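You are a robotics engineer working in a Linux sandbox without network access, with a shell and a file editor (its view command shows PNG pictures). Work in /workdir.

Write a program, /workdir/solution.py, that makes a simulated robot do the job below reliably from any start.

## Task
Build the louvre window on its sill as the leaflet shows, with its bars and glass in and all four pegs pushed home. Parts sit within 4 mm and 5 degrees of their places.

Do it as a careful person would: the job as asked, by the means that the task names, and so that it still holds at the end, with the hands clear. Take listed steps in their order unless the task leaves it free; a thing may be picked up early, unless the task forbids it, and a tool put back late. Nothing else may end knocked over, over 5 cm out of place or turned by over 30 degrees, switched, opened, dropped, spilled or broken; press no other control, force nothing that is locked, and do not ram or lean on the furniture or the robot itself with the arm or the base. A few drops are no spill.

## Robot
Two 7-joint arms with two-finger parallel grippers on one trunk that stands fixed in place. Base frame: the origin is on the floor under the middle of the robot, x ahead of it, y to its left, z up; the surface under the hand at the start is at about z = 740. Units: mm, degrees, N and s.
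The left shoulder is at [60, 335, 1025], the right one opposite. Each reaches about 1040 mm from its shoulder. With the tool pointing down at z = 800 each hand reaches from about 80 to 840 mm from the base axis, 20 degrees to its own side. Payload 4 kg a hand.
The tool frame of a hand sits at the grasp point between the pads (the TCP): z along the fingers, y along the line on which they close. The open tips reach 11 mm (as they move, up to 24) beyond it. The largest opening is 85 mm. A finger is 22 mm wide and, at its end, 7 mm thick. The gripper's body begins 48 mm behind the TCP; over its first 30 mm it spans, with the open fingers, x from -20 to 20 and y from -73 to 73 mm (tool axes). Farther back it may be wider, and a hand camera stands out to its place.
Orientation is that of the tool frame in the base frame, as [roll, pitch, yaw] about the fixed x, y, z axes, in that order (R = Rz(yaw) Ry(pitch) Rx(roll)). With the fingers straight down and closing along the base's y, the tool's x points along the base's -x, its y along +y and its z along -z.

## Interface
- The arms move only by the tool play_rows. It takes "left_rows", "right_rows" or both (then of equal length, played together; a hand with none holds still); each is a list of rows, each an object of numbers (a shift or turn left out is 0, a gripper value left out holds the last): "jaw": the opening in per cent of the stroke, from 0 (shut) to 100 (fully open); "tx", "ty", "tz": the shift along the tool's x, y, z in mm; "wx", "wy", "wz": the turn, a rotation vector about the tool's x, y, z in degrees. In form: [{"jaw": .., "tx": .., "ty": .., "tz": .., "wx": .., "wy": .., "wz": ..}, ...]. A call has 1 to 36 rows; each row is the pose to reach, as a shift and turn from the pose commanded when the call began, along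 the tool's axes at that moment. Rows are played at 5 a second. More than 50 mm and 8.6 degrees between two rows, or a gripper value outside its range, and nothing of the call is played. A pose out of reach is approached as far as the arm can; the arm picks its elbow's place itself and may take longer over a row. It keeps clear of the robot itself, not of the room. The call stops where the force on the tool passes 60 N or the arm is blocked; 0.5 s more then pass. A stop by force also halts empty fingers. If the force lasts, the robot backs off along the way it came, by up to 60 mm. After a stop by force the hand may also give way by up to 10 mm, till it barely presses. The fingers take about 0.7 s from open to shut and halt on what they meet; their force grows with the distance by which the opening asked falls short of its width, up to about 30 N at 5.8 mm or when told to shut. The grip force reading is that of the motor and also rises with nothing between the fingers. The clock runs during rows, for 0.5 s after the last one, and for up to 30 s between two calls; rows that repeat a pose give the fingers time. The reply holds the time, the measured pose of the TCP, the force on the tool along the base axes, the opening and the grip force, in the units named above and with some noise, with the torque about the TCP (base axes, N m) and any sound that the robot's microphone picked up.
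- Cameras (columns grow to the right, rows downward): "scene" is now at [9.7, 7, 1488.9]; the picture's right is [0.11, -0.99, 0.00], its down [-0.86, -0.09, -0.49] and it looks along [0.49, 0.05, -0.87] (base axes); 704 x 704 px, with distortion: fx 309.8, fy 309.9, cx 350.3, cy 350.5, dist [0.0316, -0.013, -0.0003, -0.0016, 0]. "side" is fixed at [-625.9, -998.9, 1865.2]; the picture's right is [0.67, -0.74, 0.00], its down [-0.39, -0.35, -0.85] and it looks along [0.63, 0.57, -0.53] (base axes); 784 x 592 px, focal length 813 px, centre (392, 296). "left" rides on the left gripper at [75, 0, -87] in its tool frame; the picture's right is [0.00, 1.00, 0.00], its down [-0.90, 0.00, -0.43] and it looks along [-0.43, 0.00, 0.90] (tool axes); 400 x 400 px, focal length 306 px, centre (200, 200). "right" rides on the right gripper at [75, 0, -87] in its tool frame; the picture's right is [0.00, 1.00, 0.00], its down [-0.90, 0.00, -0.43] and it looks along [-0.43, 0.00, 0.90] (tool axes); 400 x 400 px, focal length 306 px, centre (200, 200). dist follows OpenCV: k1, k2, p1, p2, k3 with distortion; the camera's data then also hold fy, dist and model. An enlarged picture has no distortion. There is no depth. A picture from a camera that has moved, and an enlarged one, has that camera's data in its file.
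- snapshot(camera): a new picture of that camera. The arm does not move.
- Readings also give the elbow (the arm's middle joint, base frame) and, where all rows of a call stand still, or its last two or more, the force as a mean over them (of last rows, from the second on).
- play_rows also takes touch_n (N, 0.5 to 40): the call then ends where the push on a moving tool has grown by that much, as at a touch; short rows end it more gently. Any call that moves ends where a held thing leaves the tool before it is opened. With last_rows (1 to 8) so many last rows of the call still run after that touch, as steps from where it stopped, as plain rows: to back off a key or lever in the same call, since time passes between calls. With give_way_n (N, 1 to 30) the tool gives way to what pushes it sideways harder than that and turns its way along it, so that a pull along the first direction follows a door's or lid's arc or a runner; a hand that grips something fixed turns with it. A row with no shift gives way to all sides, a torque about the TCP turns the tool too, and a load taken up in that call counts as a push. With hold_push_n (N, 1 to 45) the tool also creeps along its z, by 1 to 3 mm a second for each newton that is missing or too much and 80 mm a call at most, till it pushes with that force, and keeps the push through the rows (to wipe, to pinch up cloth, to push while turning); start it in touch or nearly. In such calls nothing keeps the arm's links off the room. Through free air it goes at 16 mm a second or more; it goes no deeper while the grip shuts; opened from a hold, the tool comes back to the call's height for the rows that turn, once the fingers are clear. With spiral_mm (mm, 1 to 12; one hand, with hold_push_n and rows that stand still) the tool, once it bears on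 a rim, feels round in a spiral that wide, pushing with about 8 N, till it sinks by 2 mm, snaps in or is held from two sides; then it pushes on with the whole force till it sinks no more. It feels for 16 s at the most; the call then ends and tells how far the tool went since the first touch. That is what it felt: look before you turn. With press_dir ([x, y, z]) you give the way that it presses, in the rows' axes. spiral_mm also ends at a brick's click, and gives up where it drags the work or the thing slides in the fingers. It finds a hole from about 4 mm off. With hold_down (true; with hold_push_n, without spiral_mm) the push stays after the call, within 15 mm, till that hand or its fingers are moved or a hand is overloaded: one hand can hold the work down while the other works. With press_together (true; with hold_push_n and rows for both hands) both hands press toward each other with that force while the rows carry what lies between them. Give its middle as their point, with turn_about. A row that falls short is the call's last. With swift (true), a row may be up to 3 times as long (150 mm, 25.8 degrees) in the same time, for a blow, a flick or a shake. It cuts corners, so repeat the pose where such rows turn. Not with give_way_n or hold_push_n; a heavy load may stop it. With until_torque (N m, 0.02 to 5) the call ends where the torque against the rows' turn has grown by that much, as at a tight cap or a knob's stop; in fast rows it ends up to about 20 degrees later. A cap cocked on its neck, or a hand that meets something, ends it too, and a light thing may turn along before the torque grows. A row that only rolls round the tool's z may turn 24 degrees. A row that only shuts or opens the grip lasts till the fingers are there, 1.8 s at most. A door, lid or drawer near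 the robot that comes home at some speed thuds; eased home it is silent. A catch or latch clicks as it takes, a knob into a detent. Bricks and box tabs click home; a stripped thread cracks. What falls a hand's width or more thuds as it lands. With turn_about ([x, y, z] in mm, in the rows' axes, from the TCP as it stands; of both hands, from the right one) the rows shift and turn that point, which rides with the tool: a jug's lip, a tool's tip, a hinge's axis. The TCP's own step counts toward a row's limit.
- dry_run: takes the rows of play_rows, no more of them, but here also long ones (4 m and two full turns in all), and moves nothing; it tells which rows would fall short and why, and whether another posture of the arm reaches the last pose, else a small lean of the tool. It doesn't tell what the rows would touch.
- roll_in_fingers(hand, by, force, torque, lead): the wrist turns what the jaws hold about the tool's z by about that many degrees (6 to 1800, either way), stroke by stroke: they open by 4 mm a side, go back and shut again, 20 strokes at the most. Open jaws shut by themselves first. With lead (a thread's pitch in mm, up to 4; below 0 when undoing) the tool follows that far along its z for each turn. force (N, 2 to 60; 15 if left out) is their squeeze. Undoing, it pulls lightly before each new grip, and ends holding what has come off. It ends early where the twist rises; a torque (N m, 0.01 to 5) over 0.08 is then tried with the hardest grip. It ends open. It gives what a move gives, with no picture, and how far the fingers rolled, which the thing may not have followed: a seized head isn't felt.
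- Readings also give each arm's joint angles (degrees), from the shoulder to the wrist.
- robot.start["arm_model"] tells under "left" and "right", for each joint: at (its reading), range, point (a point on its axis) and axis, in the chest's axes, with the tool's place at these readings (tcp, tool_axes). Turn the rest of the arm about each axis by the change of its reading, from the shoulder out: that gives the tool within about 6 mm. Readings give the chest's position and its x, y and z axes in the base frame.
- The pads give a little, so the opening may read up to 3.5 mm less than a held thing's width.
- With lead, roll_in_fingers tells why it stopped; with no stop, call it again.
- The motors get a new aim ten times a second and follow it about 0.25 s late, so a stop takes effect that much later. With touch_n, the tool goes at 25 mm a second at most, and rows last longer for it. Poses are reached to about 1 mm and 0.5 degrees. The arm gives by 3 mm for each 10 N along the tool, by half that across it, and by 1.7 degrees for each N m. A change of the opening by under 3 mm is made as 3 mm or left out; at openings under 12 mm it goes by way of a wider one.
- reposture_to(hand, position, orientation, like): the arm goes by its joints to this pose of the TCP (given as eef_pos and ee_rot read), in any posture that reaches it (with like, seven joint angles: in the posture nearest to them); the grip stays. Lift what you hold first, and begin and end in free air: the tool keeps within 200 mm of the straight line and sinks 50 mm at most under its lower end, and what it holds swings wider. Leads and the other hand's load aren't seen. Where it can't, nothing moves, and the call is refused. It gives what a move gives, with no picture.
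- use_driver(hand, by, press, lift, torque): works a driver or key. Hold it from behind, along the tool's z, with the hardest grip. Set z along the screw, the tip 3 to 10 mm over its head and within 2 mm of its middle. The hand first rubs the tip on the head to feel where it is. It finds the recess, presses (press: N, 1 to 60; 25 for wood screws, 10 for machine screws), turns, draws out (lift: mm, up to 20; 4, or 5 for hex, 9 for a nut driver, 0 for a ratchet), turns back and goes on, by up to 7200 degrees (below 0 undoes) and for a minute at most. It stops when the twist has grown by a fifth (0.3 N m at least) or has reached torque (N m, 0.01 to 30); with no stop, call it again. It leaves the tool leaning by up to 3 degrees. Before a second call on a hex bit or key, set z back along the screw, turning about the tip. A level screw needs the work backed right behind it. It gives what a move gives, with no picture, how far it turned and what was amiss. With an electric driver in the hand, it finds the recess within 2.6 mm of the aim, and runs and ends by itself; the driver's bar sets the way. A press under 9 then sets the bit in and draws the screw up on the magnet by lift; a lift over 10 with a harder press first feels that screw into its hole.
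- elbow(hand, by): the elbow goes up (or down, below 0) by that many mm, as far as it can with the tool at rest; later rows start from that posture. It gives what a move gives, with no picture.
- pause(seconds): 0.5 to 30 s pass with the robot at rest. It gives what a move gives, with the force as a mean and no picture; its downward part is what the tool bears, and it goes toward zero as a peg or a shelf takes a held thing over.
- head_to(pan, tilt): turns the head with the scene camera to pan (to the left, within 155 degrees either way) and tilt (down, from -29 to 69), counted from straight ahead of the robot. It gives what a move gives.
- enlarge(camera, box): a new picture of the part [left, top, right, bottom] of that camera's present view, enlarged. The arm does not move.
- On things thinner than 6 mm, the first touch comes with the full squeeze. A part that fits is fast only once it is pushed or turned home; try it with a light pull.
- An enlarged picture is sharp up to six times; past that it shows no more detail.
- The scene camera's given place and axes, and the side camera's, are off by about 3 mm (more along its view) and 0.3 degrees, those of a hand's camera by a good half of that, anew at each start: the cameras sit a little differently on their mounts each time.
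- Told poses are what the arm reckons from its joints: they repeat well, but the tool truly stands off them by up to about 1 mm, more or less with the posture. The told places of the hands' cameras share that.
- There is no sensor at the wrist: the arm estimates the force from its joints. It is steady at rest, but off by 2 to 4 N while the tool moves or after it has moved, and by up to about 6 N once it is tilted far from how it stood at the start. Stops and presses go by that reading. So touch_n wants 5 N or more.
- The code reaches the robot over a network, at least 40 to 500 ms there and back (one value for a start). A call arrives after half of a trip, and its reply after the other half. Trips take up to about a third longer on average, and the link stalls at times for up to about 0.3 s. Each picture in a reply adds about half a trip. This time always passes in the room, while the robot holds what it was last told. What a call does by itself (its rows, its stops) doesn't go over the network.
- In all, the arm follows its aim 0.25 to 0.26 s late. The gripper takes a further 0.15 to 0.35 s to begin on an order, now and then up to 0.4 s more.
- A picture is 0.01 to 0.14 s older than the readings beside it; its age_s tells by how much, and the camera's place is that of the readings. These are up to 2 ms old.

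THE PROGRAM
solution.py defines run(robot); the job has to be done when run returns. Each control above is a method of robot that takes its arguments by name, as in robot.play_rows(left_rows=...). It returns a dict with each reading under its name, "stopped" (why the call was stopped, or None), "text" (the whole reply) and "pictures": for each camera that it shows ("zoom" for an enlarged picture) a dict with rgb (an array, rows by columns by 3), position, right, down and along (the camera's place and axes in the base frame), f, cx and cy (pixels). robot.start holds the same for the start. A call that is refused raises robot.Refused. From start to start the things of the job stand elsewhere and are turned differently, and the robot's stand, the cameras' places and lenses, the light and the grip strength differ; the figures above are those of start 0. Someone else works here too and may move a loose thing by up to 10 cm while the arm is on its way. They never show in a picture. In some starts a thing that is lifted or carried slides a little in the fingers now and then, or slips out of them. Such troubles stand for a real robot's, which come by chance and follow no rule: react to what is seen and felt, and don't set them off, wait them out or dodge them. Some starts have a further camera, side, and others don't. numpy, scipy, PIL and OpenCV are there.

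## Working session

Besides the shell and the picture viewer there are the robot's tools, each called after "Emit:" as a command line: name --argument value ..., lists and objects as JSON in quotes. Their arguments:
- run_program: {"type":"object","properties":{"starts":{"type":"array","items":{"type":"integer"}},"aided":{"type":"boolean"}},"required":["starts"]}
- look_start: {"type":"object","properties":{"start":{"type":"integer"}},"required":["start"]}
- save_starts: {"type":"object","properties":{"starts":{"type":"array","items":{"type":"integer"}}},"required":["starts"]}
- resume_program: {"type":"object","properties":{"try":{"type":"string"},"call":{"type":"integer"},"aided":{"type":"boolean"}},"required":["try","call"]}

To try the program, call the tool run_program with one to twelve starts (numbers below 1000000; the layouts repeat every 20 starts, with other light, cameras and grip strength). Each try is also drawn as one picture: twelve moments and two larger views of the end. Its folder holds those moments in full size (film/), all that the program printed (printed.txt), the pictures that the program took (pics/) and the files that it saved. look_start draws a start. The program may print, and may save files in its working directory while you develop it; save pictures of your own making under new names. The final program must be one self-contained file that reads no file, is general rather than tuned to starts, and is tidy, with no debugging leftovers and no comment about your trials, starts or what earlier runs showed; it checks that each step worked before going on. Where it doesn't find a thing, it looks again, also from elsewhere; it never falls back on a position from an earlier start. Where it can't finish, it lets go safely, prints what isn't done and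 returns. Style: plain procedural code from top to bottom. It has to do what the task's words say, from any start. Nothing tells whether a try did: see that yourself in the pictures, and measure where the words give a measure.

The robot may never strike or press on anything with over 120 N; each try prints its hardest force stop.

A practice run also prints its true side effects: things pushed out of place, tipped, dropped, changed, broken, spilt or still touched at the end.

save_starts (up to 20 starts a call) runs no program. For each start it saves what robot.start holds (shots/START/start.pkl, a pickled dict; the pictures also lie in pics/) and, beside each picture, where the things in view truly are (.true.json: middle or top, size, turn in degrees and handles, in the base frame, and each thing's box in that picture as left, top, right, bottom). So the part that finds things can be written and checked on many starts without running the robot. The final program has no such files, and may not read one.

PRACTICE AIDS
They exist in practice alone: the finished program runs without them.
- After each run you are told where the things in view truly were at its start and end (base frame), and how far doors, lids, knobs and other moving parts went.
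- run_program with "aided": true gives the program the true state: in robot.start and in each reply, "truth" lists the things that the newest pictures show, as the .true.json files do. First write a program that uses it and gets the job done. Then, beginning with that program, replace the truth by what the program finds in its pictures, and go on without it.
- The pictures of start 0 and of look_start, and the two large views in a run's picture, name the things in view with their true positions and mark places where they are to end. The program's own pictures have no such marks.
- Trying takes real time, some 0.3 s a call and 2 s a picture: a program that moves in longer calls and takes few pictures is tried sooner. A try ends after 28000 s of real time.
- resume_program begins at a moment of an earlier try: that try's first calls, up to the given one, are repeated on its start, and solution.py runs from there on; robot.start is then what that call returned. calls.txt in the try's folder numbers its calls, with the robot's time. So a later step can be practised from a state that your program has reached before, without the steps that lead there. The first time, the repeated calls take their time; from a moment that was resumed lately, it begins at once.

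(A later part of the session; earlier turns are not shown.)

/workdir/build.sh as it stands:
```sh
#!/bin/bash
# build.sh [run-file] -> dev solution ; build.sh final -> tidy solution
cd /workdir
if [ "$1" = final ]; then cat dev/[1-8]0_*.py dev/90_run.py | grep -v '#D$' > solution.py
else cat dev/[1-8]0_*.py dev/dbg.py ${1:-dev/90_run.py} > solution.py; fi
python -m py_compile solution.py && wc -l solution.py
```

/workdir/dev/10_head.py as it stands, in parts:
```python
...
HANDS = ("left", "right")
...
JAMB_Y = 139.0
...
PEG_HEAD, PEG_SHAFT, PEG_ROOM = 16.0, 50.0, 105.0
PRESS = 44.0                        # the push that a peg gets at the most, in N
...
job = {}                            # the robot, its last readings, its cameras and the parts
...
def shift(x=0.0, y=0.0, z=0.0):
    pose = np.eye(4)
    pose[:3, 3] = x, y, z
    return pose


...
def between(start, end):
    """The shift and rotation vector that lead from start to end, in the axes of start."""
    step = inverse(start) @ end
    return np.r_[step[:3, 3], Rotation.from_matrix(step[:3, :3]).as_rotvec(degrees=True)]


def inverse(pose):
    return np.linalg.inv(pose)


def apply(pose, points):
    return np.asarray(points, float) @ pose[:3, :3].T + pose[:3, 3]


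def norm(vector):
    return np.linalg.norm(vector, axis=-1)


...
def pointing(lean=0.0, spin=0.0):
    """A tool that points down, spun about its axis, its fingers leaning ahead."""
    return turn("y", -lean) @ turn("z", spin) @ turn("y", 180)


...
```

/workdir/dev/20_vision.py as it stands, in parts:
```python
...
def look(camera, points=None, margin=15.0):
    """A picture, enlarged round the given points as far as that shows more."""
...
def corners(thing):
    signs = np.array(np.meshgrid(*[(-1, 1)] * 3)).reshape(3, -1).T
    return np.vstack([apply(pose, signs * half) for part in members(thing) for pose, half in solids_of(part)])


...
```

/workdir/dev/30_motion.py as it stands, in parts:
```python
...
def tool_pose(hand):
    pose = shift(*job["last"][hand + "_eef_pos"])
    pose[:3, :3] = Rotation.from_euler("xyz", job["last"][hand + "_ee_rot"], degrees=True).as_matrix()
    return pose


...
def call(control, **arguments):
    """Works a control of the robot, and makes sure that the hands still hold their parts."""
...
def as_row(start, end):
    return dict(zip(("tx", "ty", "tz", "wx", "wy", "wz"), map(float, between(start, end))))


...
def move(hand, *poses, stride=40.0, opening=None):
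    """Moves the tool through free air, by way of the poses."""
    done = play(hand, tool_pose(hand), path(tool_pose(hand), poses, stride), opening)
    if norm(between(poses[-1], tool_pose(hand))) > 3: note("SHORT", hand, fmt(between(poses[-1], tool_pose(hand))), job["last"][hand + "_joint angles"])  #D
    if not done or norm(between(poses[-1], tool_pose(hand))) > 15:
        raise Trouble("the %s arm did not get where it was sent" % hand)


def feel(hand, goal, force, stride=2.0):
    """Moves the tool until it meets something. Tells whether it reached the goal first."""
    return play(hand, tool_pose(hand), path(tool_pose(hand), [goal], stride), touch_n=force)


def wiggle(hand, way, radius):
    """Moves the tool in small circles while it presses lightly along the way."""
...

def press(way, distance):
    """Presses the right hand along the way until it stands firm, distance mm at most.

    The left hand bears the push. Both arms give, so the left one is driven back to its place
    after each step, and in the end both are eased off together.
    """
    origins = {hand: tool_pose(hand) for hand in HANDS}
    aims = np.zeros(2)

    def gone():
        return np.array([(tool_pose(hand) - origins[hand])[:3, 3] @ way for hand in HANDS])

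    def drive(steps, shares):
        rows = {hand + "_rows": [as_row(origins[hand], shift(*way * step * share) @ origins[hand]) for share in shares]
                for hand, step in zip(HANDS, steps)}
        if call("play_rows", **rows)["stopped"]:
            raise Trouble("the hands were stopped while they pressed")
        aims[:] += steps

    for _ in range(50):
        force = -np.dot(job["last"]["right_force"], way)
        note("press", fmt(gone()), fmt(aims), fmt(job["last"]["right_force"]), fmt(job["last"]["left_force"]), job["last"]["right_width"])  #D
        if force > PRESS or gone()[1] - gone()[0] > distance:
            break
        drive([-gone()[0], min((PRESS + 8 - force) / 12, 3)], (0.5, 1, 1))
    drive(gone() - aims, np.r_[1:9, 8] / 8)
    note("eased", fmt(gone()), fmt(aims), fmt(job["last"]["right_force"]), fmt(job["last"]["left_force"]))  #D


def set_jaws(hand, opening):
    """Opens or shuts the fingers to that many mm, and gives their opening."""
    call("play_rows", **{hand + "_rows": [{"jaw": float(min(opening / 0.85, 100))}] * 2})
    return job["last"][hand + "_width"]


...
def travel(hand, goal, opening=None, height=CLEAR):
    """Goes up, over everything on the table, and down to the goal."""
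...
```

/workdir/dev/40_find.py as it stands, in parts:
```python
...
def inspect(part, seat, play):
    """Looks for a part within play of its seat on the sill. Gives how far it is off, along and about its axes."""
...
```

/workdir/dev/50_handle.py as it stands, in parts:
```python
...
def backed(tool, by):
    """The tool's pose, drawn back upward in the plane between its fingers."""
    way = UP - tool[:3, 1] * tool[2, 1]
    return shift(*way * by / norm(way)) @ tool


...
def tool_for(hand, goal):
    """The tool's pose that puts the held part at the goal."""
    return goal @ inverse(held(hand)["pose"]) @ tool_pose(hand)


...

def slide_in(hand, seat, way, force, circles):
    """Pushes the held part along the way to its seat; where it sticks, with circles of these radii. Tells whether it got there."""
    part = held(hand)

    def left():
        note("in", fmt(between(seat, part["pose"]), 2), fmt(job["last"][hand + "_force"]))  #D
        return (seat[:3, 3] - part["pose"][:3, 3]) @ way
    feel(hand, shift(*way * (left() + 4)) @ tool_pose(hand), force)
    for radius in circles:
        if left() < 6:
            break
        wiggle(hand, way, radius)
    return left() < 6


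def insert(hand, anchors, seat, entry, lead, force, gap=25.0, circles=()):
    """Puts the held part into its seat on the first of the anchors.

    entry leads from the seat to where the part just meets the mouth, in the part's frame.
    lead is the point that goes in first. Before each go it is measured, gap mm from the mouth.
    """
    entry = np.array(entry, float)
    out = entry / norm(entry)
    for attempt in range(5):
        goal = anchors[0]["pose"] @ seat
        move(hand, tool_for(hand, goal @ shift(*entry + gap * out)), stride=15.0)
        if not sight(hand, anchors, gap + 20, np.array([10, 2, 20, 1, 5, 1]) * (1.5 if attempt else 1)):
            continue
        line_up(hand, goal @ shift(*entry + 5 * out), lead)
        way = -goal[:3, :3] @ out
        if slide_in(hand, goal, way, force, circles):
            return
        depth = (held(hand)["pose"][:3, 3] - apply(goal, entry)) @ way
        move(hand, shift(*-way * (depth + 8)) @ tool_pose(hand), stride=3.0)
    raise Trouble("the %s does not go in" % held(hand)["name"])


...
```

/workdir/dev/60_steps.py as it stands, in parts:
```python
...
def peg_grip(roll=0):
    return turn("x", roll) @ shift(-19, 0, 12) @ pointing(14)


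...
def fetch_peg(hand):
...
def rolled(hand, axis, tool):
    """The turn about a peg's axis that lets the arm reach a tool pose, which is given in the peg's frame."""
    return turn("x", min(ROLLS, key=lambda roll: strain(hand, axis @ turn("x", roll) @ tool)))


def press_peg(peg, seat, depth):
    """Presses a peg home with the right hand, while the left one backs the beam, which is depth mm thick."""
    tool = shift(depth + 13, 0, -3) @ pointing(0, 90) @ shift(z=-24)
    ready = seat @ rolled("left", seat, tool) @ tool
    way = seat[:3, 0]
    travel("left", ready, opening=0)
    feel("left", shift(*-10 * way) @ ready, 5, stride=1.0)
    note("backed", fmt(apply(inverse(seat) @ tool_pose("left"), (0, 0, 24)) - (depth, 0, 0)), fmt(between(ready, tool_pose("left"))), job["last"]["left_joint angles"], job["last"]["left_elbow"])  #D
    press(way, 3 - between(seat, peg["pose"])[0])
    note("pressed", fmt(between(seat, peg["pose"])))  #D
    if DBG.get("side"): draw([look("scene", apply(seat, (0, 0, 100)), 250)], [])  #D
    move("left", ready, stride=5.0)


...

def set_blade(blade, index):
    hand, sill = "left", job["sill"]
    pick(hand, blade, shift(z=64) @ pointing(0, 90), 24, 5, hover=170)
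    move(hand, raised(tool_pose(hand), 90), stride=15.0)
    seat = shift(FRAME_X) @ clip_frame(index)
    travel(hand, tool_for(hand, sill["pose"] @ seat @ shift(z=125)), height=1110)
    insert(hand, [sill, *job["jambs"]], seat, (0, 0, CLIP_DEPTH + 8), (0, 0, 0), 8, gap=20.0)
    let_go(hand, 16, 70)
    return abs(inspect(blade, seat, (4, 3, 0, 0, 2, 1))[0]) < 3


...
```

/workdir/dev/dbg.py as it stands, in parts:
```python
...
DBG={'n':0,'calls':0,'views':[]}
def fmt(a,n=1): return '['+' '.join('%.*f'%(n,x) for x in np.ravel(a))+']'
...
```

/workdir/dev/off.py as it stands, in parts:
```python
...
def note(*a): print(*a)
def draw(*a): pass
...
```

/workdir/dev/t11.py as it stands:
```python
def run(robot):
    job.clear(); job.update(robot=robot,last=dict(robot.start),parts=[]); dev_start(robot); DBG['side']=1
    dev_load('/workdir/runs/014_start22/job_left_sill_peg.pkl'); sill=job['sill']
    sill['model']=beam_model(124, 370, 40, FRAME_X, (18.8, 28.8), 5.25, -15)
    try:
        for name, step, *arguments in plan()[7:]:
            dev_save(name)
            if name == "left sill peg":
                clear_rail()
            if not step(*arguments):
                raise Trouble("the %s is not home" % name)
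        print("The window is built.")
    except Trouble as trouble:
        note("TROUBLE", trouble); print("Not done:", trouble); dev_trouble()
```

```bash
cd /workdir && cut -c1-260 runs/020_start22/log.txt | grep -v "> play_rows ('l'.*('r'.*) $" | tail -50
```

```text
42 press [-0.1 17.6] [-11.9 31.3] [-20.4 -6.1 -1.4] [20.7 2.3 -7.2] 14.4
43 press [-0.1 17.9] [-11.9 33.9] [-24.2 -8.4 1.1] [20.9 2.3 -7.4] 14.7
44 press [-0.1 19.7] [-11.8 36.2] [-25.1 -8.8 1.2] [21.0 2.3 -7.4] 14.7
45 press [0.0 21.1] [-11.7 38.3] [-25.0 -8.5 0.0] [21.1 2.3 -7.4] 14.7
46 press [0.0 23.2] [-11.7 40.5] [-24.9 -8.5 0.6] [21.2 2.3 -7.4] 14.4
47 press [0.0 25.8] [-11.7 42.7] [-24.4 -8.7 1.0] [21.1 2.3 -7.5] 14.4
48 press [0.0 28.6] [-11.7 45.0] [-23.8 -8.6 -0.1] [21.1 2.3 -7.4] 14.4
49 press [0.2 30.6] [-11.8 47.3] [-24.4 -8.7 0.4] [21.5 2.3 -7.6] 14.4
50 press [0.3 31.9] [-12.0 49.5] [-25.6 -7.7 0.5] [21.6 2.2 -7.7] 14.4
51 press [0.9 33.7] [-12.3 51.7] [-26.9 -7.7 0.9] [23.4 2.3 -7.7] 14.4
52 press [1.3 34.9] [-13.2 53.7] [-28.0 -9.2 1.4] [25.2 2.1 -9.1] 14.4
53 press [2.3 35.6] [-14.5 55.7] [-30.6 -9.4 1.5] [28.1 2.8 -9.4] 14.4
54 press [2.2 35.8] [-16.8 57.4] [-32.0 -10.5 2.1] [32.4 2.8 -11.1] 14.4
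55 press [2.2 35.9] [-19.1 59.0] [-32.5 -11.1 2.6] [32.9 3.9 -11.2] 14.4
56 press [2.1 36.0] [-21.3 60.5] [-33.5 -12.0 3.6] [33.4 4.8 -11.6] 14.4
57 press [2.1 36.0] [-23.4 62.0] [-33.8 -12.3 4.0] [33.8 5.7 -10.3] 14.7
58 press [2.0 36.2] [-25.6 63.4] [-34.7 -13.0 4.8] [34.3 6.7 -10.3] 14.7
59 press [2.0 36.7] [-27.6 64.8] [-35.0 -13.4 5.2] [34.8 7.7 -10.4] 14.7
60 press [1.7 36.7] [-29.6 66.1] [-35.3 -13.6 5.7] [34.9 7.7 -10.7] 14.7
61 press [1.7 36.8] [-31.3 67.4] [-35.7 -12.6 5.7] [35.5 8.6 -11.2] 14.7
62 press [1.7 36.8] [-32.9 68.7] [-36.6 -13.2 6.6] [36.0 9.6 -11.6] 14.7
63 press [1.6 36.9] [-34.6 69.9] [-36.9 -13.4 6.9] [36.4 10.0 -11.8] 14.7
64 press [1.6 36.9] [-36.1 71.1] [-37.3 -13.7 7.4] [36.9 11.1 -12.3] 14.7
65    > play_rows ('l', '[615.4 187.6 788.7]', '[0.5 -0.4 1.2]', 0.0) ('r', '[453.7 176.9 773.6]', '[-3.5 -4.4 0.7]', 14.4) stopped in row 3 (left hand): the arm was blocked (hand on something outside)
65 TROUBLE the hands were stopped while they pressed
65 time_s: 353.9
left_eef_pos: [615.4, 187.6, 788.7]
left_ee_rot: [-174.0, -1.3, -85.0]
left_force: [0.5, -0.4, 1.2]
left_wrist_torque: [-0.02, 0.13, -0.19]
left_width: 0.0
left_grip_force: 32.8
left_joint angles: [11.0, 47.8, -6.5, 85.2, 8.6, 41.5, 63.6]
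left_elbow: [365.9, 276.1, 1307.9]
right_eef_pos: [453.7, 176.9, 773.6]
right_ee_rot: [-179.8, 15.3, -174.8]
right_force: [-3.5, -4.4, 0.7]
right_wrist_torque: [0.39, -0.7, -0.1]
right_width: 14.4
right_grip_force: 43.0
right_joint angles: [36.4, 64.5, -47.4, 72.4, 65.3, 62.5, 89.1]
right_elbow: [368.9, -111.9, 1210.0]
left joints allow a turn about the tool's z of: [150.0, -220.0]
right joints allow a turn about the tool's z of: [340.0, -90.0]
chest position: [-0.1, 0.0, 1024.9]
chest axes: [[1.0, 0.0, 0.0002], [0.0, 1.0, 0.0], [-0.0002, 0.0, 1.0]]
head pan, tilt: [5.8, 52.0]
stops so far: 1
stopped in row 3 (left hand): the arm was blocked (hand on something outside); the commanded pose is now the measured one
65 ==== SAVE trouble call 65
```

View /workdir/runs/020_start22/film.png

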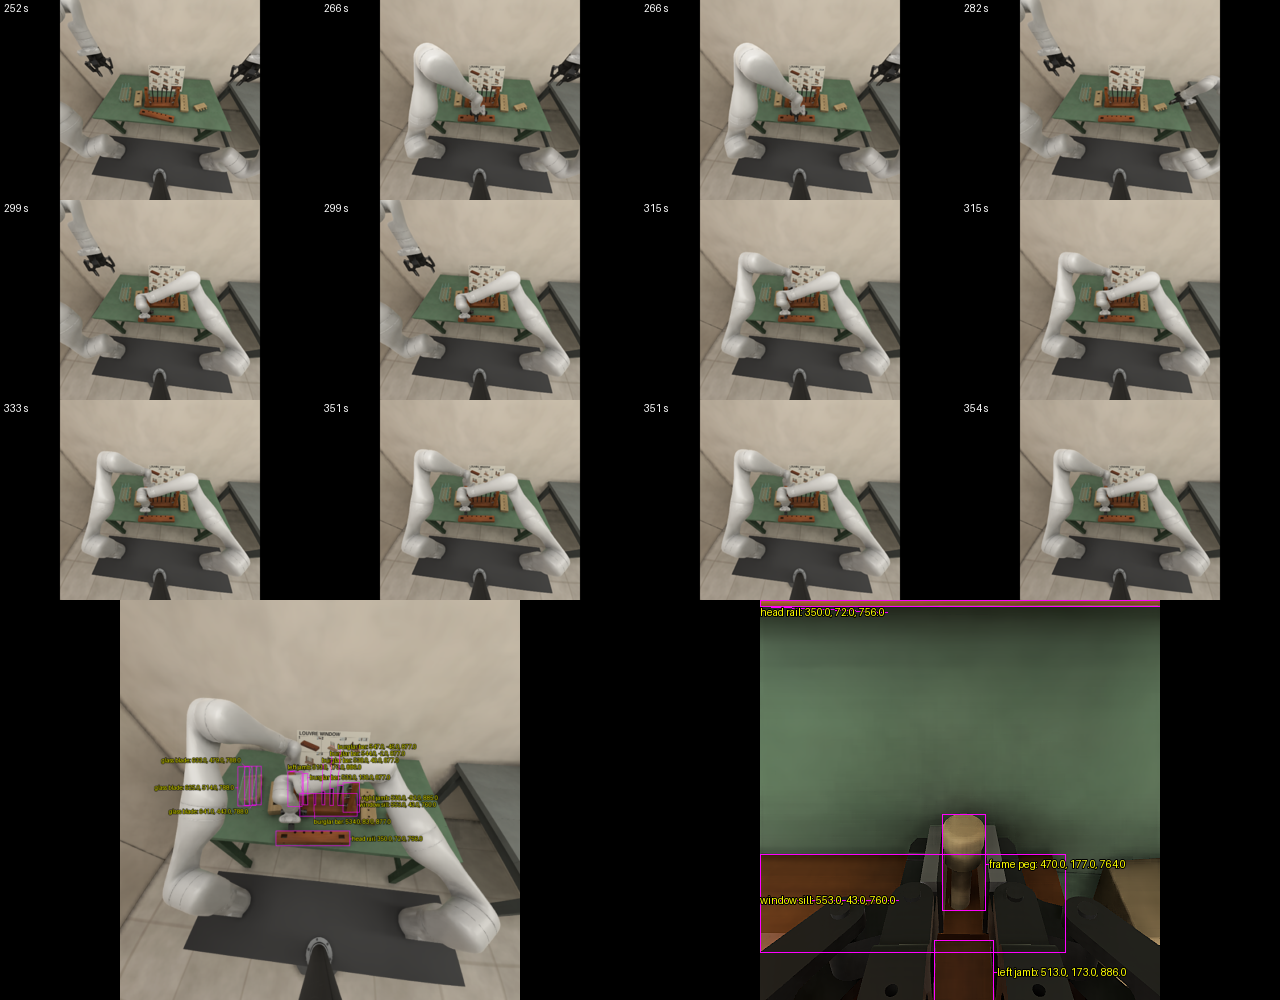

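```bash
cd /workdir && cut -c1-260 runs/020_start22/log.txt | grep -v "> play_rows ('l'.*('r'.*) $" | head -38; ls runs/020_start22 runs/020_start22/film
```

```text
0 ==== SAVE left_sill_peg call 0
1 spot head rail [1] [383.9 75.1 772.0][-0.00 0.00 -8.67] [0.0 -0.1 -0.0 -0.0 -0.0 0.0] 1.00
2 spot head rail [2] [383.9 75.3 772.0][-0.00 0.00 -8.66] [-0.1 0.2 -0.0 -0.0 0.0 0.0] 1.00
4 spot head rail [4] [384.6 74.4 772.0][-0.00 0.00 -8.66] [0.8 -0.8 -0.0 0.0 0.0 0.0] 1.00
6 grip head rail [0.3 -0.2 -0.0 -0.0 -0.3 -0.1] [37.7, 39.0, -0.8, 112.6, 1.6, 28.6, 58.9]
9    > play_rows ('l', '[349.9 71.5 766.0]', '[-0.5 0.0 -3.0]', 57.9) stopped in row 10 (left hand): TOUCH
14 spot head rail [14] [350.0 71.9 772.1][-0.10 -0.00 5.07] [0.3 0.6 -0.0 -0.0 -0.0 0.0] 1.00
15 spot head rail [15] [350.0 72.0 772.1][-0.10 -0.00 5.09] [0.0 0.1 -0.0 -0.0 0.0 0.0] 1.00
17 spot peg block [17] [532.1 -376.5 777.0][-0.00 -0.00 24.66] [0.5 0.9 -0.0 -0.0 0.0 0.0] 0.96
19 grip peg [0.0 -0.4 0.4 0.0 -0.2 0.1] [-63.3, 74.3, -81.1, 112.5, 84.5, 63.0, 155.9]
20 aside [0.0 0.0 0.0] roll 0
22 SHORT right [2.8 -1.1 1.7 0.3 0.1 -0.1] [37.6, 61.7, -49.4, 82.3, 66.7, 61.7, 79.1]
25 sight [24, 25] [0.1 -0.7 -0.2 0.2 0.7 0.4] held [1.00 0.00] anchors [1.00 1.00] True ['[-0.4 -1.2 -1.0]', '[0.0 0.0 0.0]']
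26 lined [0.32 -0.03 0.16] [-0.35 -0.29 0.18] [37.2, 62.0, -48.9, 80.6, 67.3, 61.7, 81.2]
26 in [-16.68 -0.21 -0.09 -0.35 -0.29 0.18] [-0.6 -0.7 -0.7]
27    > play_rows ('r', '[419.0 168.5 776.0]', '[1.3 0.7 -2.1]', 14.4) stopped in row 11 (right hand): TOUCH
28 in [-3.23 0.05 -0.33 -0.26 -0.19 0.31] [2.2 0.9 -2.0]
30    > play_rows ('l', '[614.0 186.2 786.2]', '[0.2 1.0 -1.6]', 0.0) stopped in row 5 (left hand): TOUCH
31 backed [12.0 0.3 -2.9] [-0.3 1.0 -0.1 0.1 0.0 0.0] [10.7, 51.2, -7.0, 77.4, 7.0, 51.8, 65.4] [383.0, 275.1, 1289.1]
31 press [0.0 0.0] [0.0 0.0] [-1.5 -0.9 -1.6] [0.3 1.0 -1.6] 14.4
32 press [-0.0 0.0] [0.0 3.0] [-5.4 -2.6 -0.3] [0.3 1.0 -1.6] 14.4
33 press [1.2 1.6] [0.0 6.0] [-7.7 -2.2 0.3] [3.5 1.1 -2.5] 14.4
34 press [1.4 3.3] [-1.2 9.0] [-9.9 -2.6 0.5] [6.1 1.1 -3.6] 14.4
35 press [1.4 5.0] [-2.6 12.0] [-10.9 -2.2 -0.6] [9.1 0.9 -4.7] 14.4
36 press [1.4 6.5] [-4.0 15.0] [-13.3 -2.7 -0.3] [10.7 1.0 -5.4] 14.4
37 press [1.5 6.6] [-5.4 18.0] [-17.5 -4.7 0.7] [13.5 1.2 -4.8] 14.4
38 press [1.7 7.5] [-6.9 20.8] [-20.1 -5.5 0.4] [15.7 1.1 -5.7] 14.7
39 press [1.8 8.3] [-8.5 23.5] [-22.5 -6.3 -0.6] [19.1 1.0 -6.8] 14.7
40 press [1.7 12.1] [-10.3 25.9] [-21.0 -5.5 -1.6] [22.6 1.0 -8.1] 14.7
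41 press [-0.1 16.9] [-12.0 28.4] [-17.3 -4.6 -1.6] [20.7 2.3 -7.2] 14.4
42 press [-0.1 17.6] [-11.9 31.3] [-20.4 -6.1 -1.4] [20.7 2.3 -7.2] 14.4
43 press [-0.1 17.9] [-11.9 33.9] [-24.2 -8.4 1.1] [20.9 2.3 -7.4] 14.7
44 press [-0.1 19.7] [-11.8 36.2] [-25.1 -8.8 1.2] [21.0 2.3 -7.4] 14.7
45 press [0.0 21.1] [-11.7 38.3] [-25.0 -8.5 0.0] [21.1 2.3 -7.4] 14.7
46 press [0.0 23.2] [-11.7 40.5] [-24.9 -8.5 0.6] [21.2 2.3 -7.4] 14.4
47 press [0.0 25.8] [-11.7 42.7] [-24.4 -8.7 1.0] [21.1 2.3 -7.5] 14.4
48 press [0.0 28.6] [-11.7 45.0] [-23.8 -8.6 -0.1] [21.1 2.3 -7.4] 14.4
49 press [0.2 30.6] [-11.8 47.3] [-24.4 -8.7 0.4] [21.5 2.3 -7.6] 14.4
runs/020_start22:
calls.txt
film
film.png
job_left_sill_peg.pkl
job_trouble.pkl
log.txt
ov0004.jpg
ov0017.jpg
ov0024.jpg
ov0025.jpg
ov0066.jpg
ov0067.jpg
ov0068.jpg
pics
printed.txt
solution.py
views.pkl

runs/020_start22/film:
00_252s.png
01_266s.png
02_266s.png
03_282s.png
04_299s.png
05_299s.png
06_315s.png
07_315s.png
08_333s.png
09_351s.png
10_351s.png
11_354s.png
```

```bash
cd /workdir && ls runs/018_start22/ && python mont.py /tmp/a.png 3 420 runs/018_start22/ov00{3[0-9],4[0-9],5[0-9]}.jpg runs/020_start22/ov0024.jpg runs/020_start22/ov0068.jpg 2>&1 | tail -1; cat mont.py
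```

```text
calls.txt
film
film.png
log.txt
ov0004.jpg
ov0020.jpg
ov0026.jpg
ov0027.jpg
ov0035.jpg
ov0040.jpg
ov0045.jpg
ov0052.jpg
pics
printed.txt
solution.py
views.pkl
import sys
from PIL import Image, ImageDraw
# usage: mont.py out cols size files...
out,cols,size=sys.argv[1],int(sys.argv[2]),int(sys.argv[3]); fs=sys.argv[4:]
rows=(len(fs)+cols-1)//cols
ims=[Image.open(f).convert('RGB') for f in fs]
h=int(size*ims[0].height/ims[0].width)
W=Image.new('RGB',(cols*size,rows*h))
for j,(f,im) in enumerate(zip(fs,ims)):
    s=min(size/im.width,h/im.height)
    im=im.resize((int(im.width*s),int(im.height*s)),Image.LANCZOS)
    ImageDraw.Draw(im).text((3,3),f.split('/')[-1],fill=(255,255,0))
    W.paste(im,((j%cols)*size,(j//cols)*h))
W.save(out)
```

View /tmp/a.png

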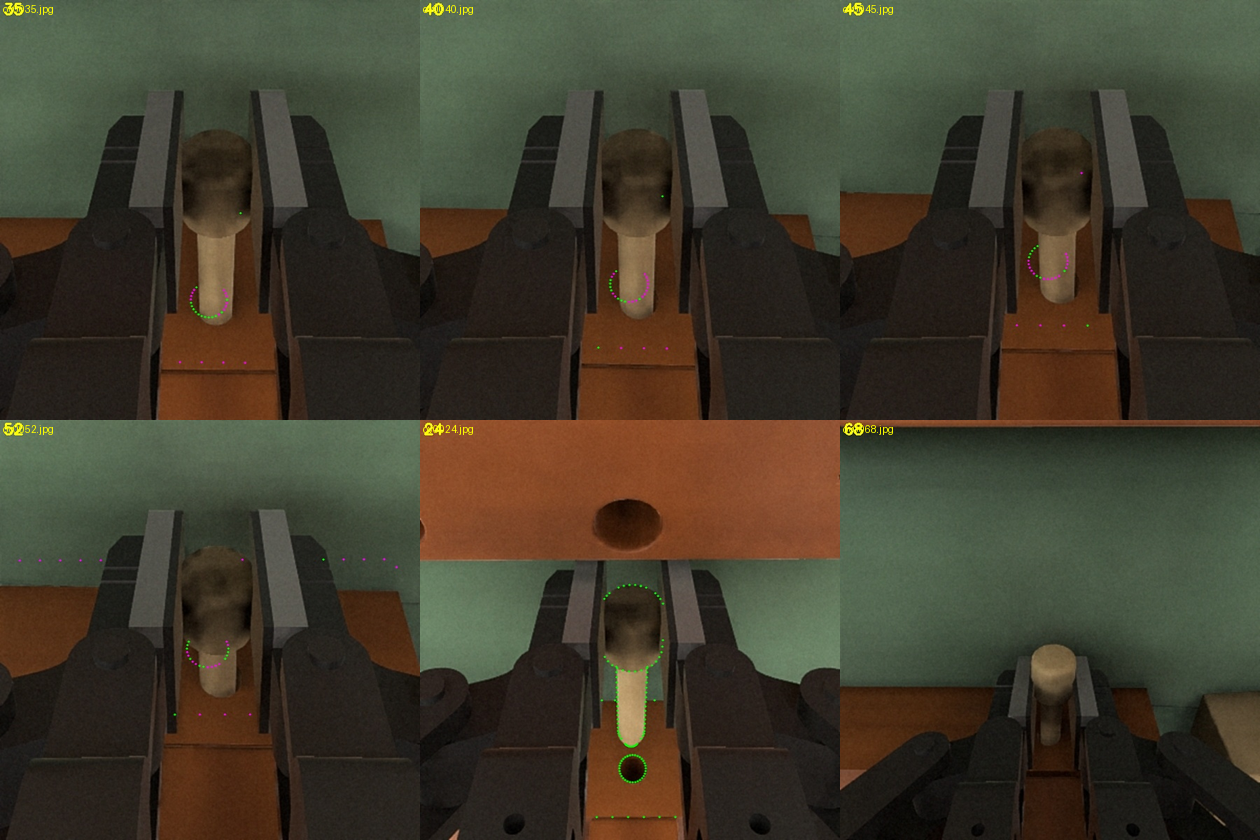

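```bash
cd /workdir && python - <<'EOF'
p='dev/30_motion.py'; s=open(p).read()
a=s.index('def press(way'); b=s.index('def set_jaws')
s=s[:a]+'''def press(way, distance):
    """Presses the right hand along the way until it stands firm, distance mm at most.

    The left hand bears the push. The arms give under it, so after each step they are
    driven back toward their lines, and in the end they are eased off together.
    """
    def readings(name):
        return np.array([job["last"][hand + name] for hand in HANDS])

    def drive(steps, shares):
        aims[:] += steps
        rows = {hand + "_rows": [as_row(tool, shift(*step * share) @ tool) for share in shares]
                for hand, tool, step in zip(HANDS, tools, steps)}
        return not call("play_rows", **rows)["stopped"]

    tools, origins, unloaded = [tool_pose(hand) for hand in HANDS], readings("_eef_pos"), readings("_force")
    aims = np.zeros((2, 3))
    for _ in range(60):
        gone, load = readings("_eef_pos") - origins, readings("_force") - unloaded
        note("press", fmt(gone), fmt(aims - gone), fmt(load), job["last"]["left_ee_rot"], job["last"]["right_ee_rot"])  #D
        if norm(load).max() > PRESS or norm(aims - gone).max() > 28 or (gone[1] - gone[0]) @ way > distance:
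            break
        across = 0.15 * load - 0.5 * gone
        if not drive(across + np.outer([-gone[0] @ way, 2.5] - across @ way, way), (0.5, 1, 1)):
            return
    drive(readings("_eef_pos") - origins - aims, np.r_[1:9, 8] / 8)
    note("eased", fmt(readings("_eef_pos") - origins), fmt(readings("_force") - unloaded))  #D


'''+s[b:]
open(p,'w').write(s)

p='dev/50_handle.py'; s=open(p).read()
s=s.replace('''def slide_in(hand, seat, way, force, circles):
    """Pushes the held part along the way to its seat; where it sticks, with circles of these radii. Tells whether it got there."""''','''def slide_in(hand, seat, way, force, circles, short):
    """Pushes the held part along the way to its seat; where it sticks, with circles of these radii.

    Tells whether it got there, or less than short mm from it.
    """''')
s=s.replace('''        if left() < 6:
            break
        wiggle(hand, way, radius)
    return left() < 6''','''        if left() < short:
            break
        wiggle(hand, way, radius)
    return left() < short''')
s=s.replace("gap=25.0, circles=()):","gap=25.0, circles=(), short=6.0):").replace("force, circles):\n            return","force, circles, short):\n            return")
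open(p,'w').write(s)

p='dev/60_steps.py'; s=open(p).read()
a=s.index('def press_peg'); b=s.index('def set_blade')
s=s[:a]+'''def back_beam(seat, depth):
    """Sets the shut left fingers against the back of a beam, which is depth mm thick, in line with a peg's seat."""
    tool = shift(depth + 12.5, 0, -3) @ pointing(0, 90) @ shift(z=-24)
    goal = seat @ rolled("left", seat, tool) @ tool
    travel("left", shift(*8 * seat[:3, 0]) @ goal, opening=0)
    feel("left", goal, 6, stride=1.0)
    note("backed", fmt(apply(inverse(seat) @ tool_pose("left"), (0, 0, 24)) - (depth, 0, 0)), fmt(job["last"]["left_force"]), job["last"]["left_joint angles"], job["last"]["left_elbow"])  #D


def push_peg(peg, seat):
    """Pushes a peg home with the tips of the shut right fingers, and takes both hands off."""
    way, proud = seat[:3, 0], -between(seat, peg["pose"])[0]
    tool = shift(-proud - PEG_HEAD - 5) @ shift(z=-4) @ pointing(20) @ shift(11, 0, -24)
    ready = seat @ rolled("right", seat, tool) @ tool
    if norm(between(ready, tool_pose("right"))[:3]) > 50:
        travel("right", backed(ready, 40), opening=24)
    move("right", ready, stride=10.0)
    if DBG.get("side"): draw([look("right", corners(peg), 25), look("scene", corners(peg), 25)], [])  #D
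    set_jaws("right", 0)
    press(way, proud + 8)
    if DBG.get("side"): draw([look("right", corners(peg), 25), look("scene", apply(seat, (0, 0, 100)), 250)], [])  #D
    for hand, sign in zip(HANDS, (1, -1)):
        move(hand, shift(*10 * sign * way) @ tool_pose(hand), stride=5.0)


def set_peg(beam, side):
    hand, sill = "right", job["sill"]
    peg = fetch_peg(hand)
    depth, z = (124, -15) if beam is sill else (58, -16)
    seat = shift(-depth / 2, side * JAMB_Y, z)
    start = seat @ rolled(hand, beam["pose"] @ seat @ shift(-PEG_SHAFT - 20), peg_grip()) @ shift(30 - PEG_SHAFT)
    travel(hand, tool_for(hand, beam["pose"] @ start @ shift(-50)))
    back_beam(beam["pose"] @ seat, depth)
    insert(hand, [beam], start, (-30, 0, 0), (PEG_SHAFT, 0, 0), 8, gap=20.0, short=25.5)
    peg["holder"] = sill
    set_jaws(hand, 24)
    for attempt in range(3):
        if attempt:
            back_beam(beam["pose"] @ seat, depth)
        push_peg(peg, beam["pose"] @ seat)
        if inspect(peg, inverse(sill["pose"]) @ beam["pose"] @ seat, (45, 1, 1, 0, 0, 0))[0] > -2:
            return True
    return False


'''+s[b:]
open(p,'w').write(s)
EOF
./build.sh dev/t11.py
```

```text
1154 solution.py
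```

Emit:
resume_program --try "014_start22" --call 162

```text
start 22: the program ran to its end; ended at 395 s after 86 calls; force stops 0; side effects: vent peg2 is still touched; picture: runs/021_start22/film.png
truly, at the start (base frame, mm): window sill middle [553.0, 41.0, 760.0], turned -85.0 degrees; left jamb middle [520.0, 292.0, 885.0], turned -79.0 degrees; right jamb middle [636.0, 327.0, 885.0], turned -79.0 degrees; burglar bar middle [484.0, -208.0, 875.0], turned -92.0 degrees; burglar bar middle [527.0, -204.0, 875.0], turned -92.0 degrees; burglar bar middle [568.0, -211.0, 875.0], turned -92.0 degrees; burglar bar middle [610.0, -207.0, 875.0], turned -92.0 degrees; burglar bar middle [651.0, -214.0, 875.0], turned -92.0 degrees; glass blade middle [625.0, 514.0, 788.0], turned 13.0 degrees; glass blade middle [633.0, 479.0, 788.0], turned 13.0 degrees; glass blade middle [641.0, 443.0, 788.0], turned 13.0 degrees; head rail middle [384.0, 75.0, 756.0], turned -99.0 degrees; frame peg middle [501.0, -340.0, 763.0], turned -66.0 degrees; frame peg middle [515.0, -369.0, 763.0], turned -66.0 degrees; frame peg middle [528.0, -398.0, 763.0], turned -66.0 degrees; frame peg middle [541.0, -427.0, 763.0], turned -66.0 degrees
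truly, at the end (base frame, mm): window sill middle [553.0, 41.0, 760.0], turned -85.0 degrees; left jamb middle [509.0, 170.0, 885.0], turned -85.0 degrees; right jamb middle [530.0, -94.0, 885.0], turned -85.0 degrees; burglar bar middle [534.0, 128.0, 877.0], turned -75.0 degrees; burglar bar middle [534.0, 80.0, 877.0], turned -77.0 degrees; burglar bar middle [538.0, 38.0, 877.0], turned -79.0 degrees; burglar bar middle [547.0, -4.0, 877.0], turned -80.0 degrees; burglar bar middle [547.0, -48.0, 877.0], turned -83.0 degrees; glass blade middle [625.0, 514.0, 788.0], turned 13.0 degrees; glass blade middle [633.0, 479.0, 788.0], turned 13.0 degrees; glass blade middle [641.0, 443.0, 788.0], turned 13.0 degrees; head rail middle [349.0, 71.0, 756.0], turned -85.0 degrees; frame peg middle [501.0, -340.0, 763.0], turned -66.0 degrees; frame peg middle [515.0, -368.0, 763.0], turned -67.0 degrees; frame peg middle [450.0, -108.0, 765.0], turned -85.0 degrees; frame peg middle [497.0, 175.0, 765.0], turned -84.0 degrees
Not done: the left arm did not get where it was sent
```

```bash
cd /workdir && cut -c1-260 runs/021_start22/log.txt | grep -v "> play_rows ('l'.*('r'.*) $" | tail -n +12 | grep -v '^left\|^right\|^chest\|^head'; ls runs/021_start22 | tr '\n' ' '
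```

```text
24 backed [13.3 -0.5 -2.2] [1.1 2.2 -0.7] [9.0, 51.5, -10.2, 77.1, 9.9, 52.1, 63.3] [385.0, 284.0, 1287.8]
27 sight [26, 27] [-0.1 -1.2 0.0 0.2 0.7 0.5] held [0.99 0.00] anchors [0.95 1.00] True ['[-0.4 -1.5 -1.2]', '[-0.0 -0.0 -0.0]']
29 lined [0.07 -0.22 0.51] [-0.21 -0.35 0.46] [37.0, 61.8, -49.0, 81.0, 67.4, 61.5, 81.1]
29 in [-34.94 -0.62 0.21 -0.21 -0.35 0.46] [0.8 -1.4 -1.2]
30    > play_rows ('r', '[418.8 168.0 776.5]', '[-1.2 0.3 -1.1]', 14.4) stopped in row 11 (right hand): TOUCH
31 in [-21.19 -0.35 -0.32 -0.21 -0.25 0.46] [-0.7 0.3 -1.1]
36 press [0.0 0.0 0.0 0.0 0.0 0.0] [0.0 0.0 0.0 0.0 0.0 0.0] [0.0 0.0 0.0 0.0 0.0 0.0] [-179.9, -0.2, -84.7] [179.5, 19.8, -175.2]
37 press [0.0 0.0 0.0 2.3 0.6 0.2] [0.0 0.0 0.0 0.2 -0.4 -0.2] [0.0 -0.1 -0.1 -1.0 -0.6 0.2] [-179.9, -0.2, -84.7] [179.5, 19.8, -175.2]
38 press [0.0 0.0 0.0 3.3 -0.4 -0.3] [0.0 -0.0 -0.0 1.7 0.6 0.2] [0.0 -0.1 0.0 -3.5 -1.0 -0.1] [-179.9, -0.2, -84.7] [179.5, 19.7, -175.2]
39 press [0.0 0.0 0.1 3.5 1.0 -1.0] [0.0 -0.0 -0.1 4.0 -0.4 1.1] [0.0 -0.1 -0.1 -6.4 -2.0 0.3] [-179.9, -0.2, -84.7] [179.5, 19.4, -175.0]
40 press [0.2 0.1 0.1 4.4 1.1 -0.3] [-0.2 -0.1 -0.2 5.6 -0.8 0.9] [0.7 -0.2 -0.1 -7.9 -2.0 0.1] [-179.9, -0.2, -84.7] [179.5, 19.2, -175.0]
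41 press [0.9 0.1 0.5 5.5 0.4 -0.5] [-1.1 -0.2 -0.6 7.1 -0.4 1.3] [2.3 -0.2 0.0 -9.3 -2.3 0.2] [-179.8, -0.2, -84.7] [179.5, 19.1, -174.9]
42 press [1.7 0.0 0.2 6.4 0.9 -1.2] [-2.8 -0.3 -0.6 8.7 -0.9 2.3] [4.5 -1.4 0.2 -11.5 -2.3 -0.5] [-179.6, -0.2, -84.7] [179.5, 18.9, -174.8]
43 press [1.7 0.0 0.3 7.7 0.4 -1.0] [-4.5 -0.6 -0.8 9.9 -0.5 2.6] [7.0 -1.5 -0.9 -12.0 -2.6 -1.2] [-179.4, -0.2, -84.7] [179.6, 18.8, -174.7]
44 press [1.7 0.0 0.3 10.5 1.0 -0.3] [-6.1 -1.0 -1.0 9.6 -0.9 2.2] [10.3 -1.6 -2.2 -13.0 -2.7 -1.2] [-179.2, -0.3, -84.7] [179.5, 18.8, -174.8]
45 press [1.7 0.0 0.4 10.8 1.4 -0.9] [-7.8 -1.5 -1.6 11.8 -1.4 2.8] [12.6 -0.3 -1.4 -14.8 -2.9 -1.4] [-179.0, -0.3, -84.7] [179.6, 18.6, -174.7]
46 press [1.6 0.0 0.4 11.1 1.5 -1.3] [-9.4 -1.8 -2.0 14.0 -1.7 3.4] [14.3 -0.3 -1.9 -18.3 -2.8 -2.0] [-178.8, -0.3, -84.7] [179.6, 18.3, -174.5]
47 press [1.6 0.0 0.5 11.3 1.4 -1.7] [-10.9 -2.1 -2.6 16.3 -1.8 4.2] [17.5 -0.3 -1.6 -20.7 -2.9 -2.5] [-178.6, -0.3, -84.7] [179.6, 18.1, -174.4]
48 press [1.6 0.0 0.5 14.2 1.3 -0.9] [-12.5 -2.4 -3.1 16.0 -1.8 3.8] [19.4 -0.4 -2.1 -20.7 -3.0 -2.4] [-178.5, -0.3, -84.7] [179.6, 18.1, -174.4]
49 press [1.6 0.1 0.5 16.3 1.3 -2.3] [-14.1 -2.9 -3.7 16.4 -1.8 5.3] [22.4 -0.4 -1.8 -20.9 -2.9 -2.6] [-178.2, -0.3, -84.6] [179.6, 18.1, -174.4]
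50 press [0.3 0.6 0.7 19.3 1.9 -0.6] [-14.3 -3.9 -4.4 15.9 -2.2 4.4] [21.9 1.2 -1.2 -20.1 -3.5 -2.5] [-178.2, -0.3, -84.6] [179.8, 18.3, -174.5]
51 press [0.3 0.6 0.7 22.0 1.8 -0.9] [-14.6 -4.3 -4.9 15.7 -2.3 4.6] [21.5 2.4 0.2 -19.6 -2.9 -2.8] [-178.2, -0.3, -84.6] [179.8, 18.3, -174.5]
52 press [0.3 0.6 0.7 24.0 1.7 -0.7] [-15.0 -4.6 -5.2 16.2 -2.0 4.4] [21.7 2.4 0.1 -21.1 -2.8 -1.9] [-178.2, -0.3, -84.6] [179.8, 18.3, -174.4]
53 press [0.1 0.7 0.7 26.4 1.6 0.1] [-15.1 -4.9 -5.6 16.3 -1.6 3.7] [22.7 2.5 -0.4 -20.8 -2.7 -1.6] [-178.1, -0.3, -84.6] [179.8, 18.3, -174.5]
54 press [0.0 0.7 0.7 28.4 2.1 -1.3] [-15.1 -5.2 -6.0 16.7 -1.6 4.8] [22.5 2.6 1.0 -21.0 -2.9 -1.8] [-178.1, -0.3, -84.6] [179.8, 18.3, -174.5]
55 press [0.0 0.7 0.7 30.8 2.3 -1.4] [-15.2 -5.5 -6.2 16.8 -1.5 5.3] [22.1 3.7 1.2 -20.6 -3.1 -2.3] [-178.1, -0.3, -84.6] [179.8, 18.3, -174.5]
56 press [0.0 0.7 0.7 34.0 2.5 -0.2] [-15.2 -5.6 -6.4 16.1 -1.5 4.4] [22.3 3.8 1.2 -21.2 -2.9 -2.6] [-178.1, -0.3, -84.6] [179.8, 18.3, -174.5]
57 press [0.0 0.7 0.7 36.8 3.3 -0.1] [-15.3 -5.7 -6.5 15.8 -1.9 4.1] [22.2 3.8 1.2 -20.7 -2.6 -2.8] [-178.1, -0.3, -84.6] [179.8, 18.3, -174.5]
58 press [0.0 0.7 0.7 39.0 3.4 -0.7] [-15.4 -5.7 -6.7 16.1 -1.9 4.3] [21.6 4.0 2.8 -21.7 -2.3 -0.9] [-178.1, -0.3, -84.6] [179.8, 18.3, -174.5]
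59 press [0.0 0.7 0.7 39.9 3.6 -0.1] [-15.4 -5.8 -6.6 17.7 -1.9 3.9] [21.7 4.0 2.9 -22.8 -2.4 -1.7] [-178.1, -0.3, -84.6] [179.8, 18.2, -174.5]
60 press [0.0 0.7 0.7 43.6 4.4 -0.6] [-15.5 -5.8 -6.5 16.5 -2.5 4.2] [21.7 4.0 2.9 -23.1 -2.3 -0.5] [-178.1, -0.3, -84.6] [179.8, 18.3, -174.5]
61 press [0.0 0.7 0.7 45.7 4.0 -0.2] [-15.5 -5.9 -6.5 16.9 -2.2 4.0] [21.6 3.9 2.9 -22.1 -1.1 -1.5] [-178.1, -0.3, -84.6] [179.7, 18.3, -174.4]
62 press [0.0 0.7 0.7 47.3 4.5 -0.1] [-15.6 -5.9 -6.4 17.8 -2.3 3.8] [23.9 3.8 0.7 -24.3 -3.3 0.1] [-178.0, -0.3, -84.6] [179.8, 18.2, -174.5]
63 press [0.0 0.7 0.7 47.4 4.5 0.0] [-15.6 -6.0 -6.6 20.2 -2.4 3.8] [24.0 3.9 0.4 -28.1 -4.0 0.9] [-178.0, -0.3, -84.6] [179.8, 18.0, -174.4]
64 press [0.0 0.7 0.7 47.5 4.6 0.0] [-15.7 -6.1 -6.9 22.6 -2.6 3.9] [23.5 4.1 2.0 -30.8 -5.4 1.7] [-177.9, -0.3, -84.6] [179.9, 17.8, -174.3]
65 press [0.0 0.7 0.7 47.6 4.6 0.2] [-15.7 -6.2 -7.0 25.0 -2.9 4.0] [23.5 4.1 1.9 -31.6 -4.2 1.3] [-178.0, -0.3, -84.6] [179.9, 17.4, -174.3]
66 press [0.0 0.7 0.7 47.7 4.7 0.2] [-15.8 -6.2 -7.0 27.5 -3.2 4.0] [23.5 4.1 1.9 -31.6 -4.4 2.1] [-177.9, -0.3, -84.6] [179.8, 17.0, -174.5]
67 press [0.0 0.7 0.7 47.8 4.7 0.4] [-15.9 -6.3 -7.1 29.9 -3.4 4.1] [23.3 5.2 2.1 -32.5 -3.8 3.1] [-178.0, -0.3, -84.6] [179.7, 16.6, -174.8]
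68 eased [1.0 0.3 0.5 46.9 4.3 0.0] [3.1 -1.7 -1.6 -4.0 -0.8 -0.2]
75 spot sill [75] [553.7 41.1 780.0][0.00 0.00 4.75] [0.8 0.2 -0.0 -0.0 0.0 -0.4] 0.99
75 inspect peg 75 [-0.4 -0.3 -0.1 -0.0 -0.0 0.0] 0.91
75 ==== SAVE right_sill_peg call 75
77 spot peg block [77] [532.1 -376.6 777.0][-0.00 -0.00 24.58] [0.1 -0.2 -0.0 -0.0 -0.0 -0.1] 0.99
79 grip peg [-0.2 -0.7 0.3 -0.2 -0.4 -0.1] [-61.0, 71.1, -78.5, 116.7, 85.0, 59.0, 149.7]
80 aside [0.0 0.0 0.0] roll 0
83 SHORT left [74.4 9.7 -300.8 -0.6 -0.6 3.3] [26.5, 60.0, -18.5, 2.0, 1.4, 108.0, 54.8]
83 TROUBLE the left arm did not get where it was sent
83 time_s: 395.0
83 ==== SAVE trouble call 83
calls.txt film film.png job_left_sill_peg.pkl job_right_sill_peg.pkl job_trouble.pkl log.txt ov0004.jpg ov0017.jpg ov0026.jpg ov0027.jpg ov0034.jpg ov0035.jpg ov0069.jpg ov0070.jpg ov0075.jpg ov0077.jpg ov0084.jpg ov0085.jpg ov0086.jpg pics printed.txt solution.py views.pkl 
```

View /workdir/runs/021_start22/film.png

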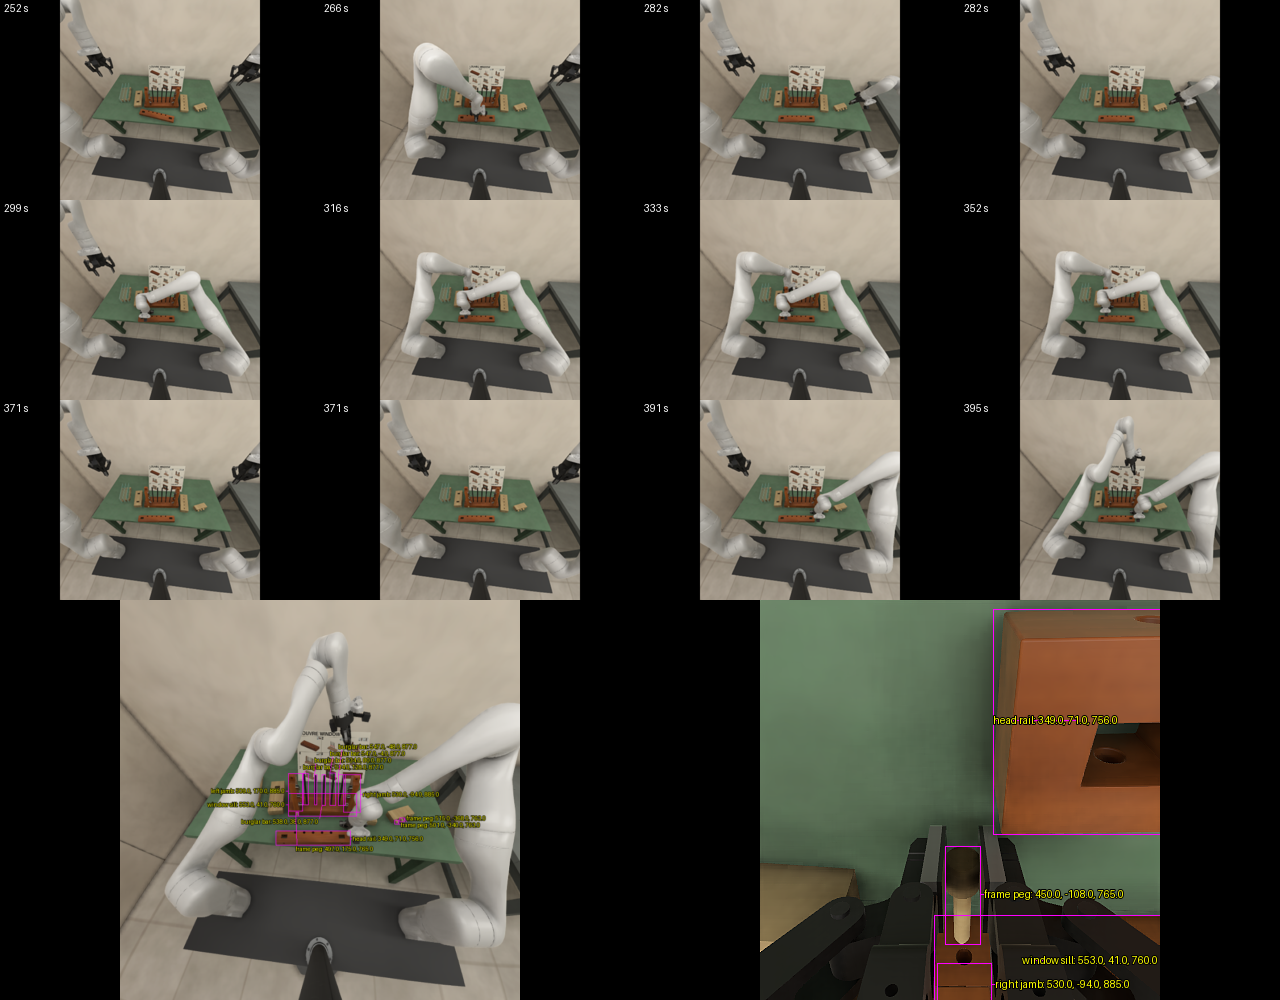

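```bash
cd /workdir && python mont.py /tmp/a.png 3 420 runs/021_start22/ov00{34,35,69,70,75,84}.jpg
```

```text
(no output)
```

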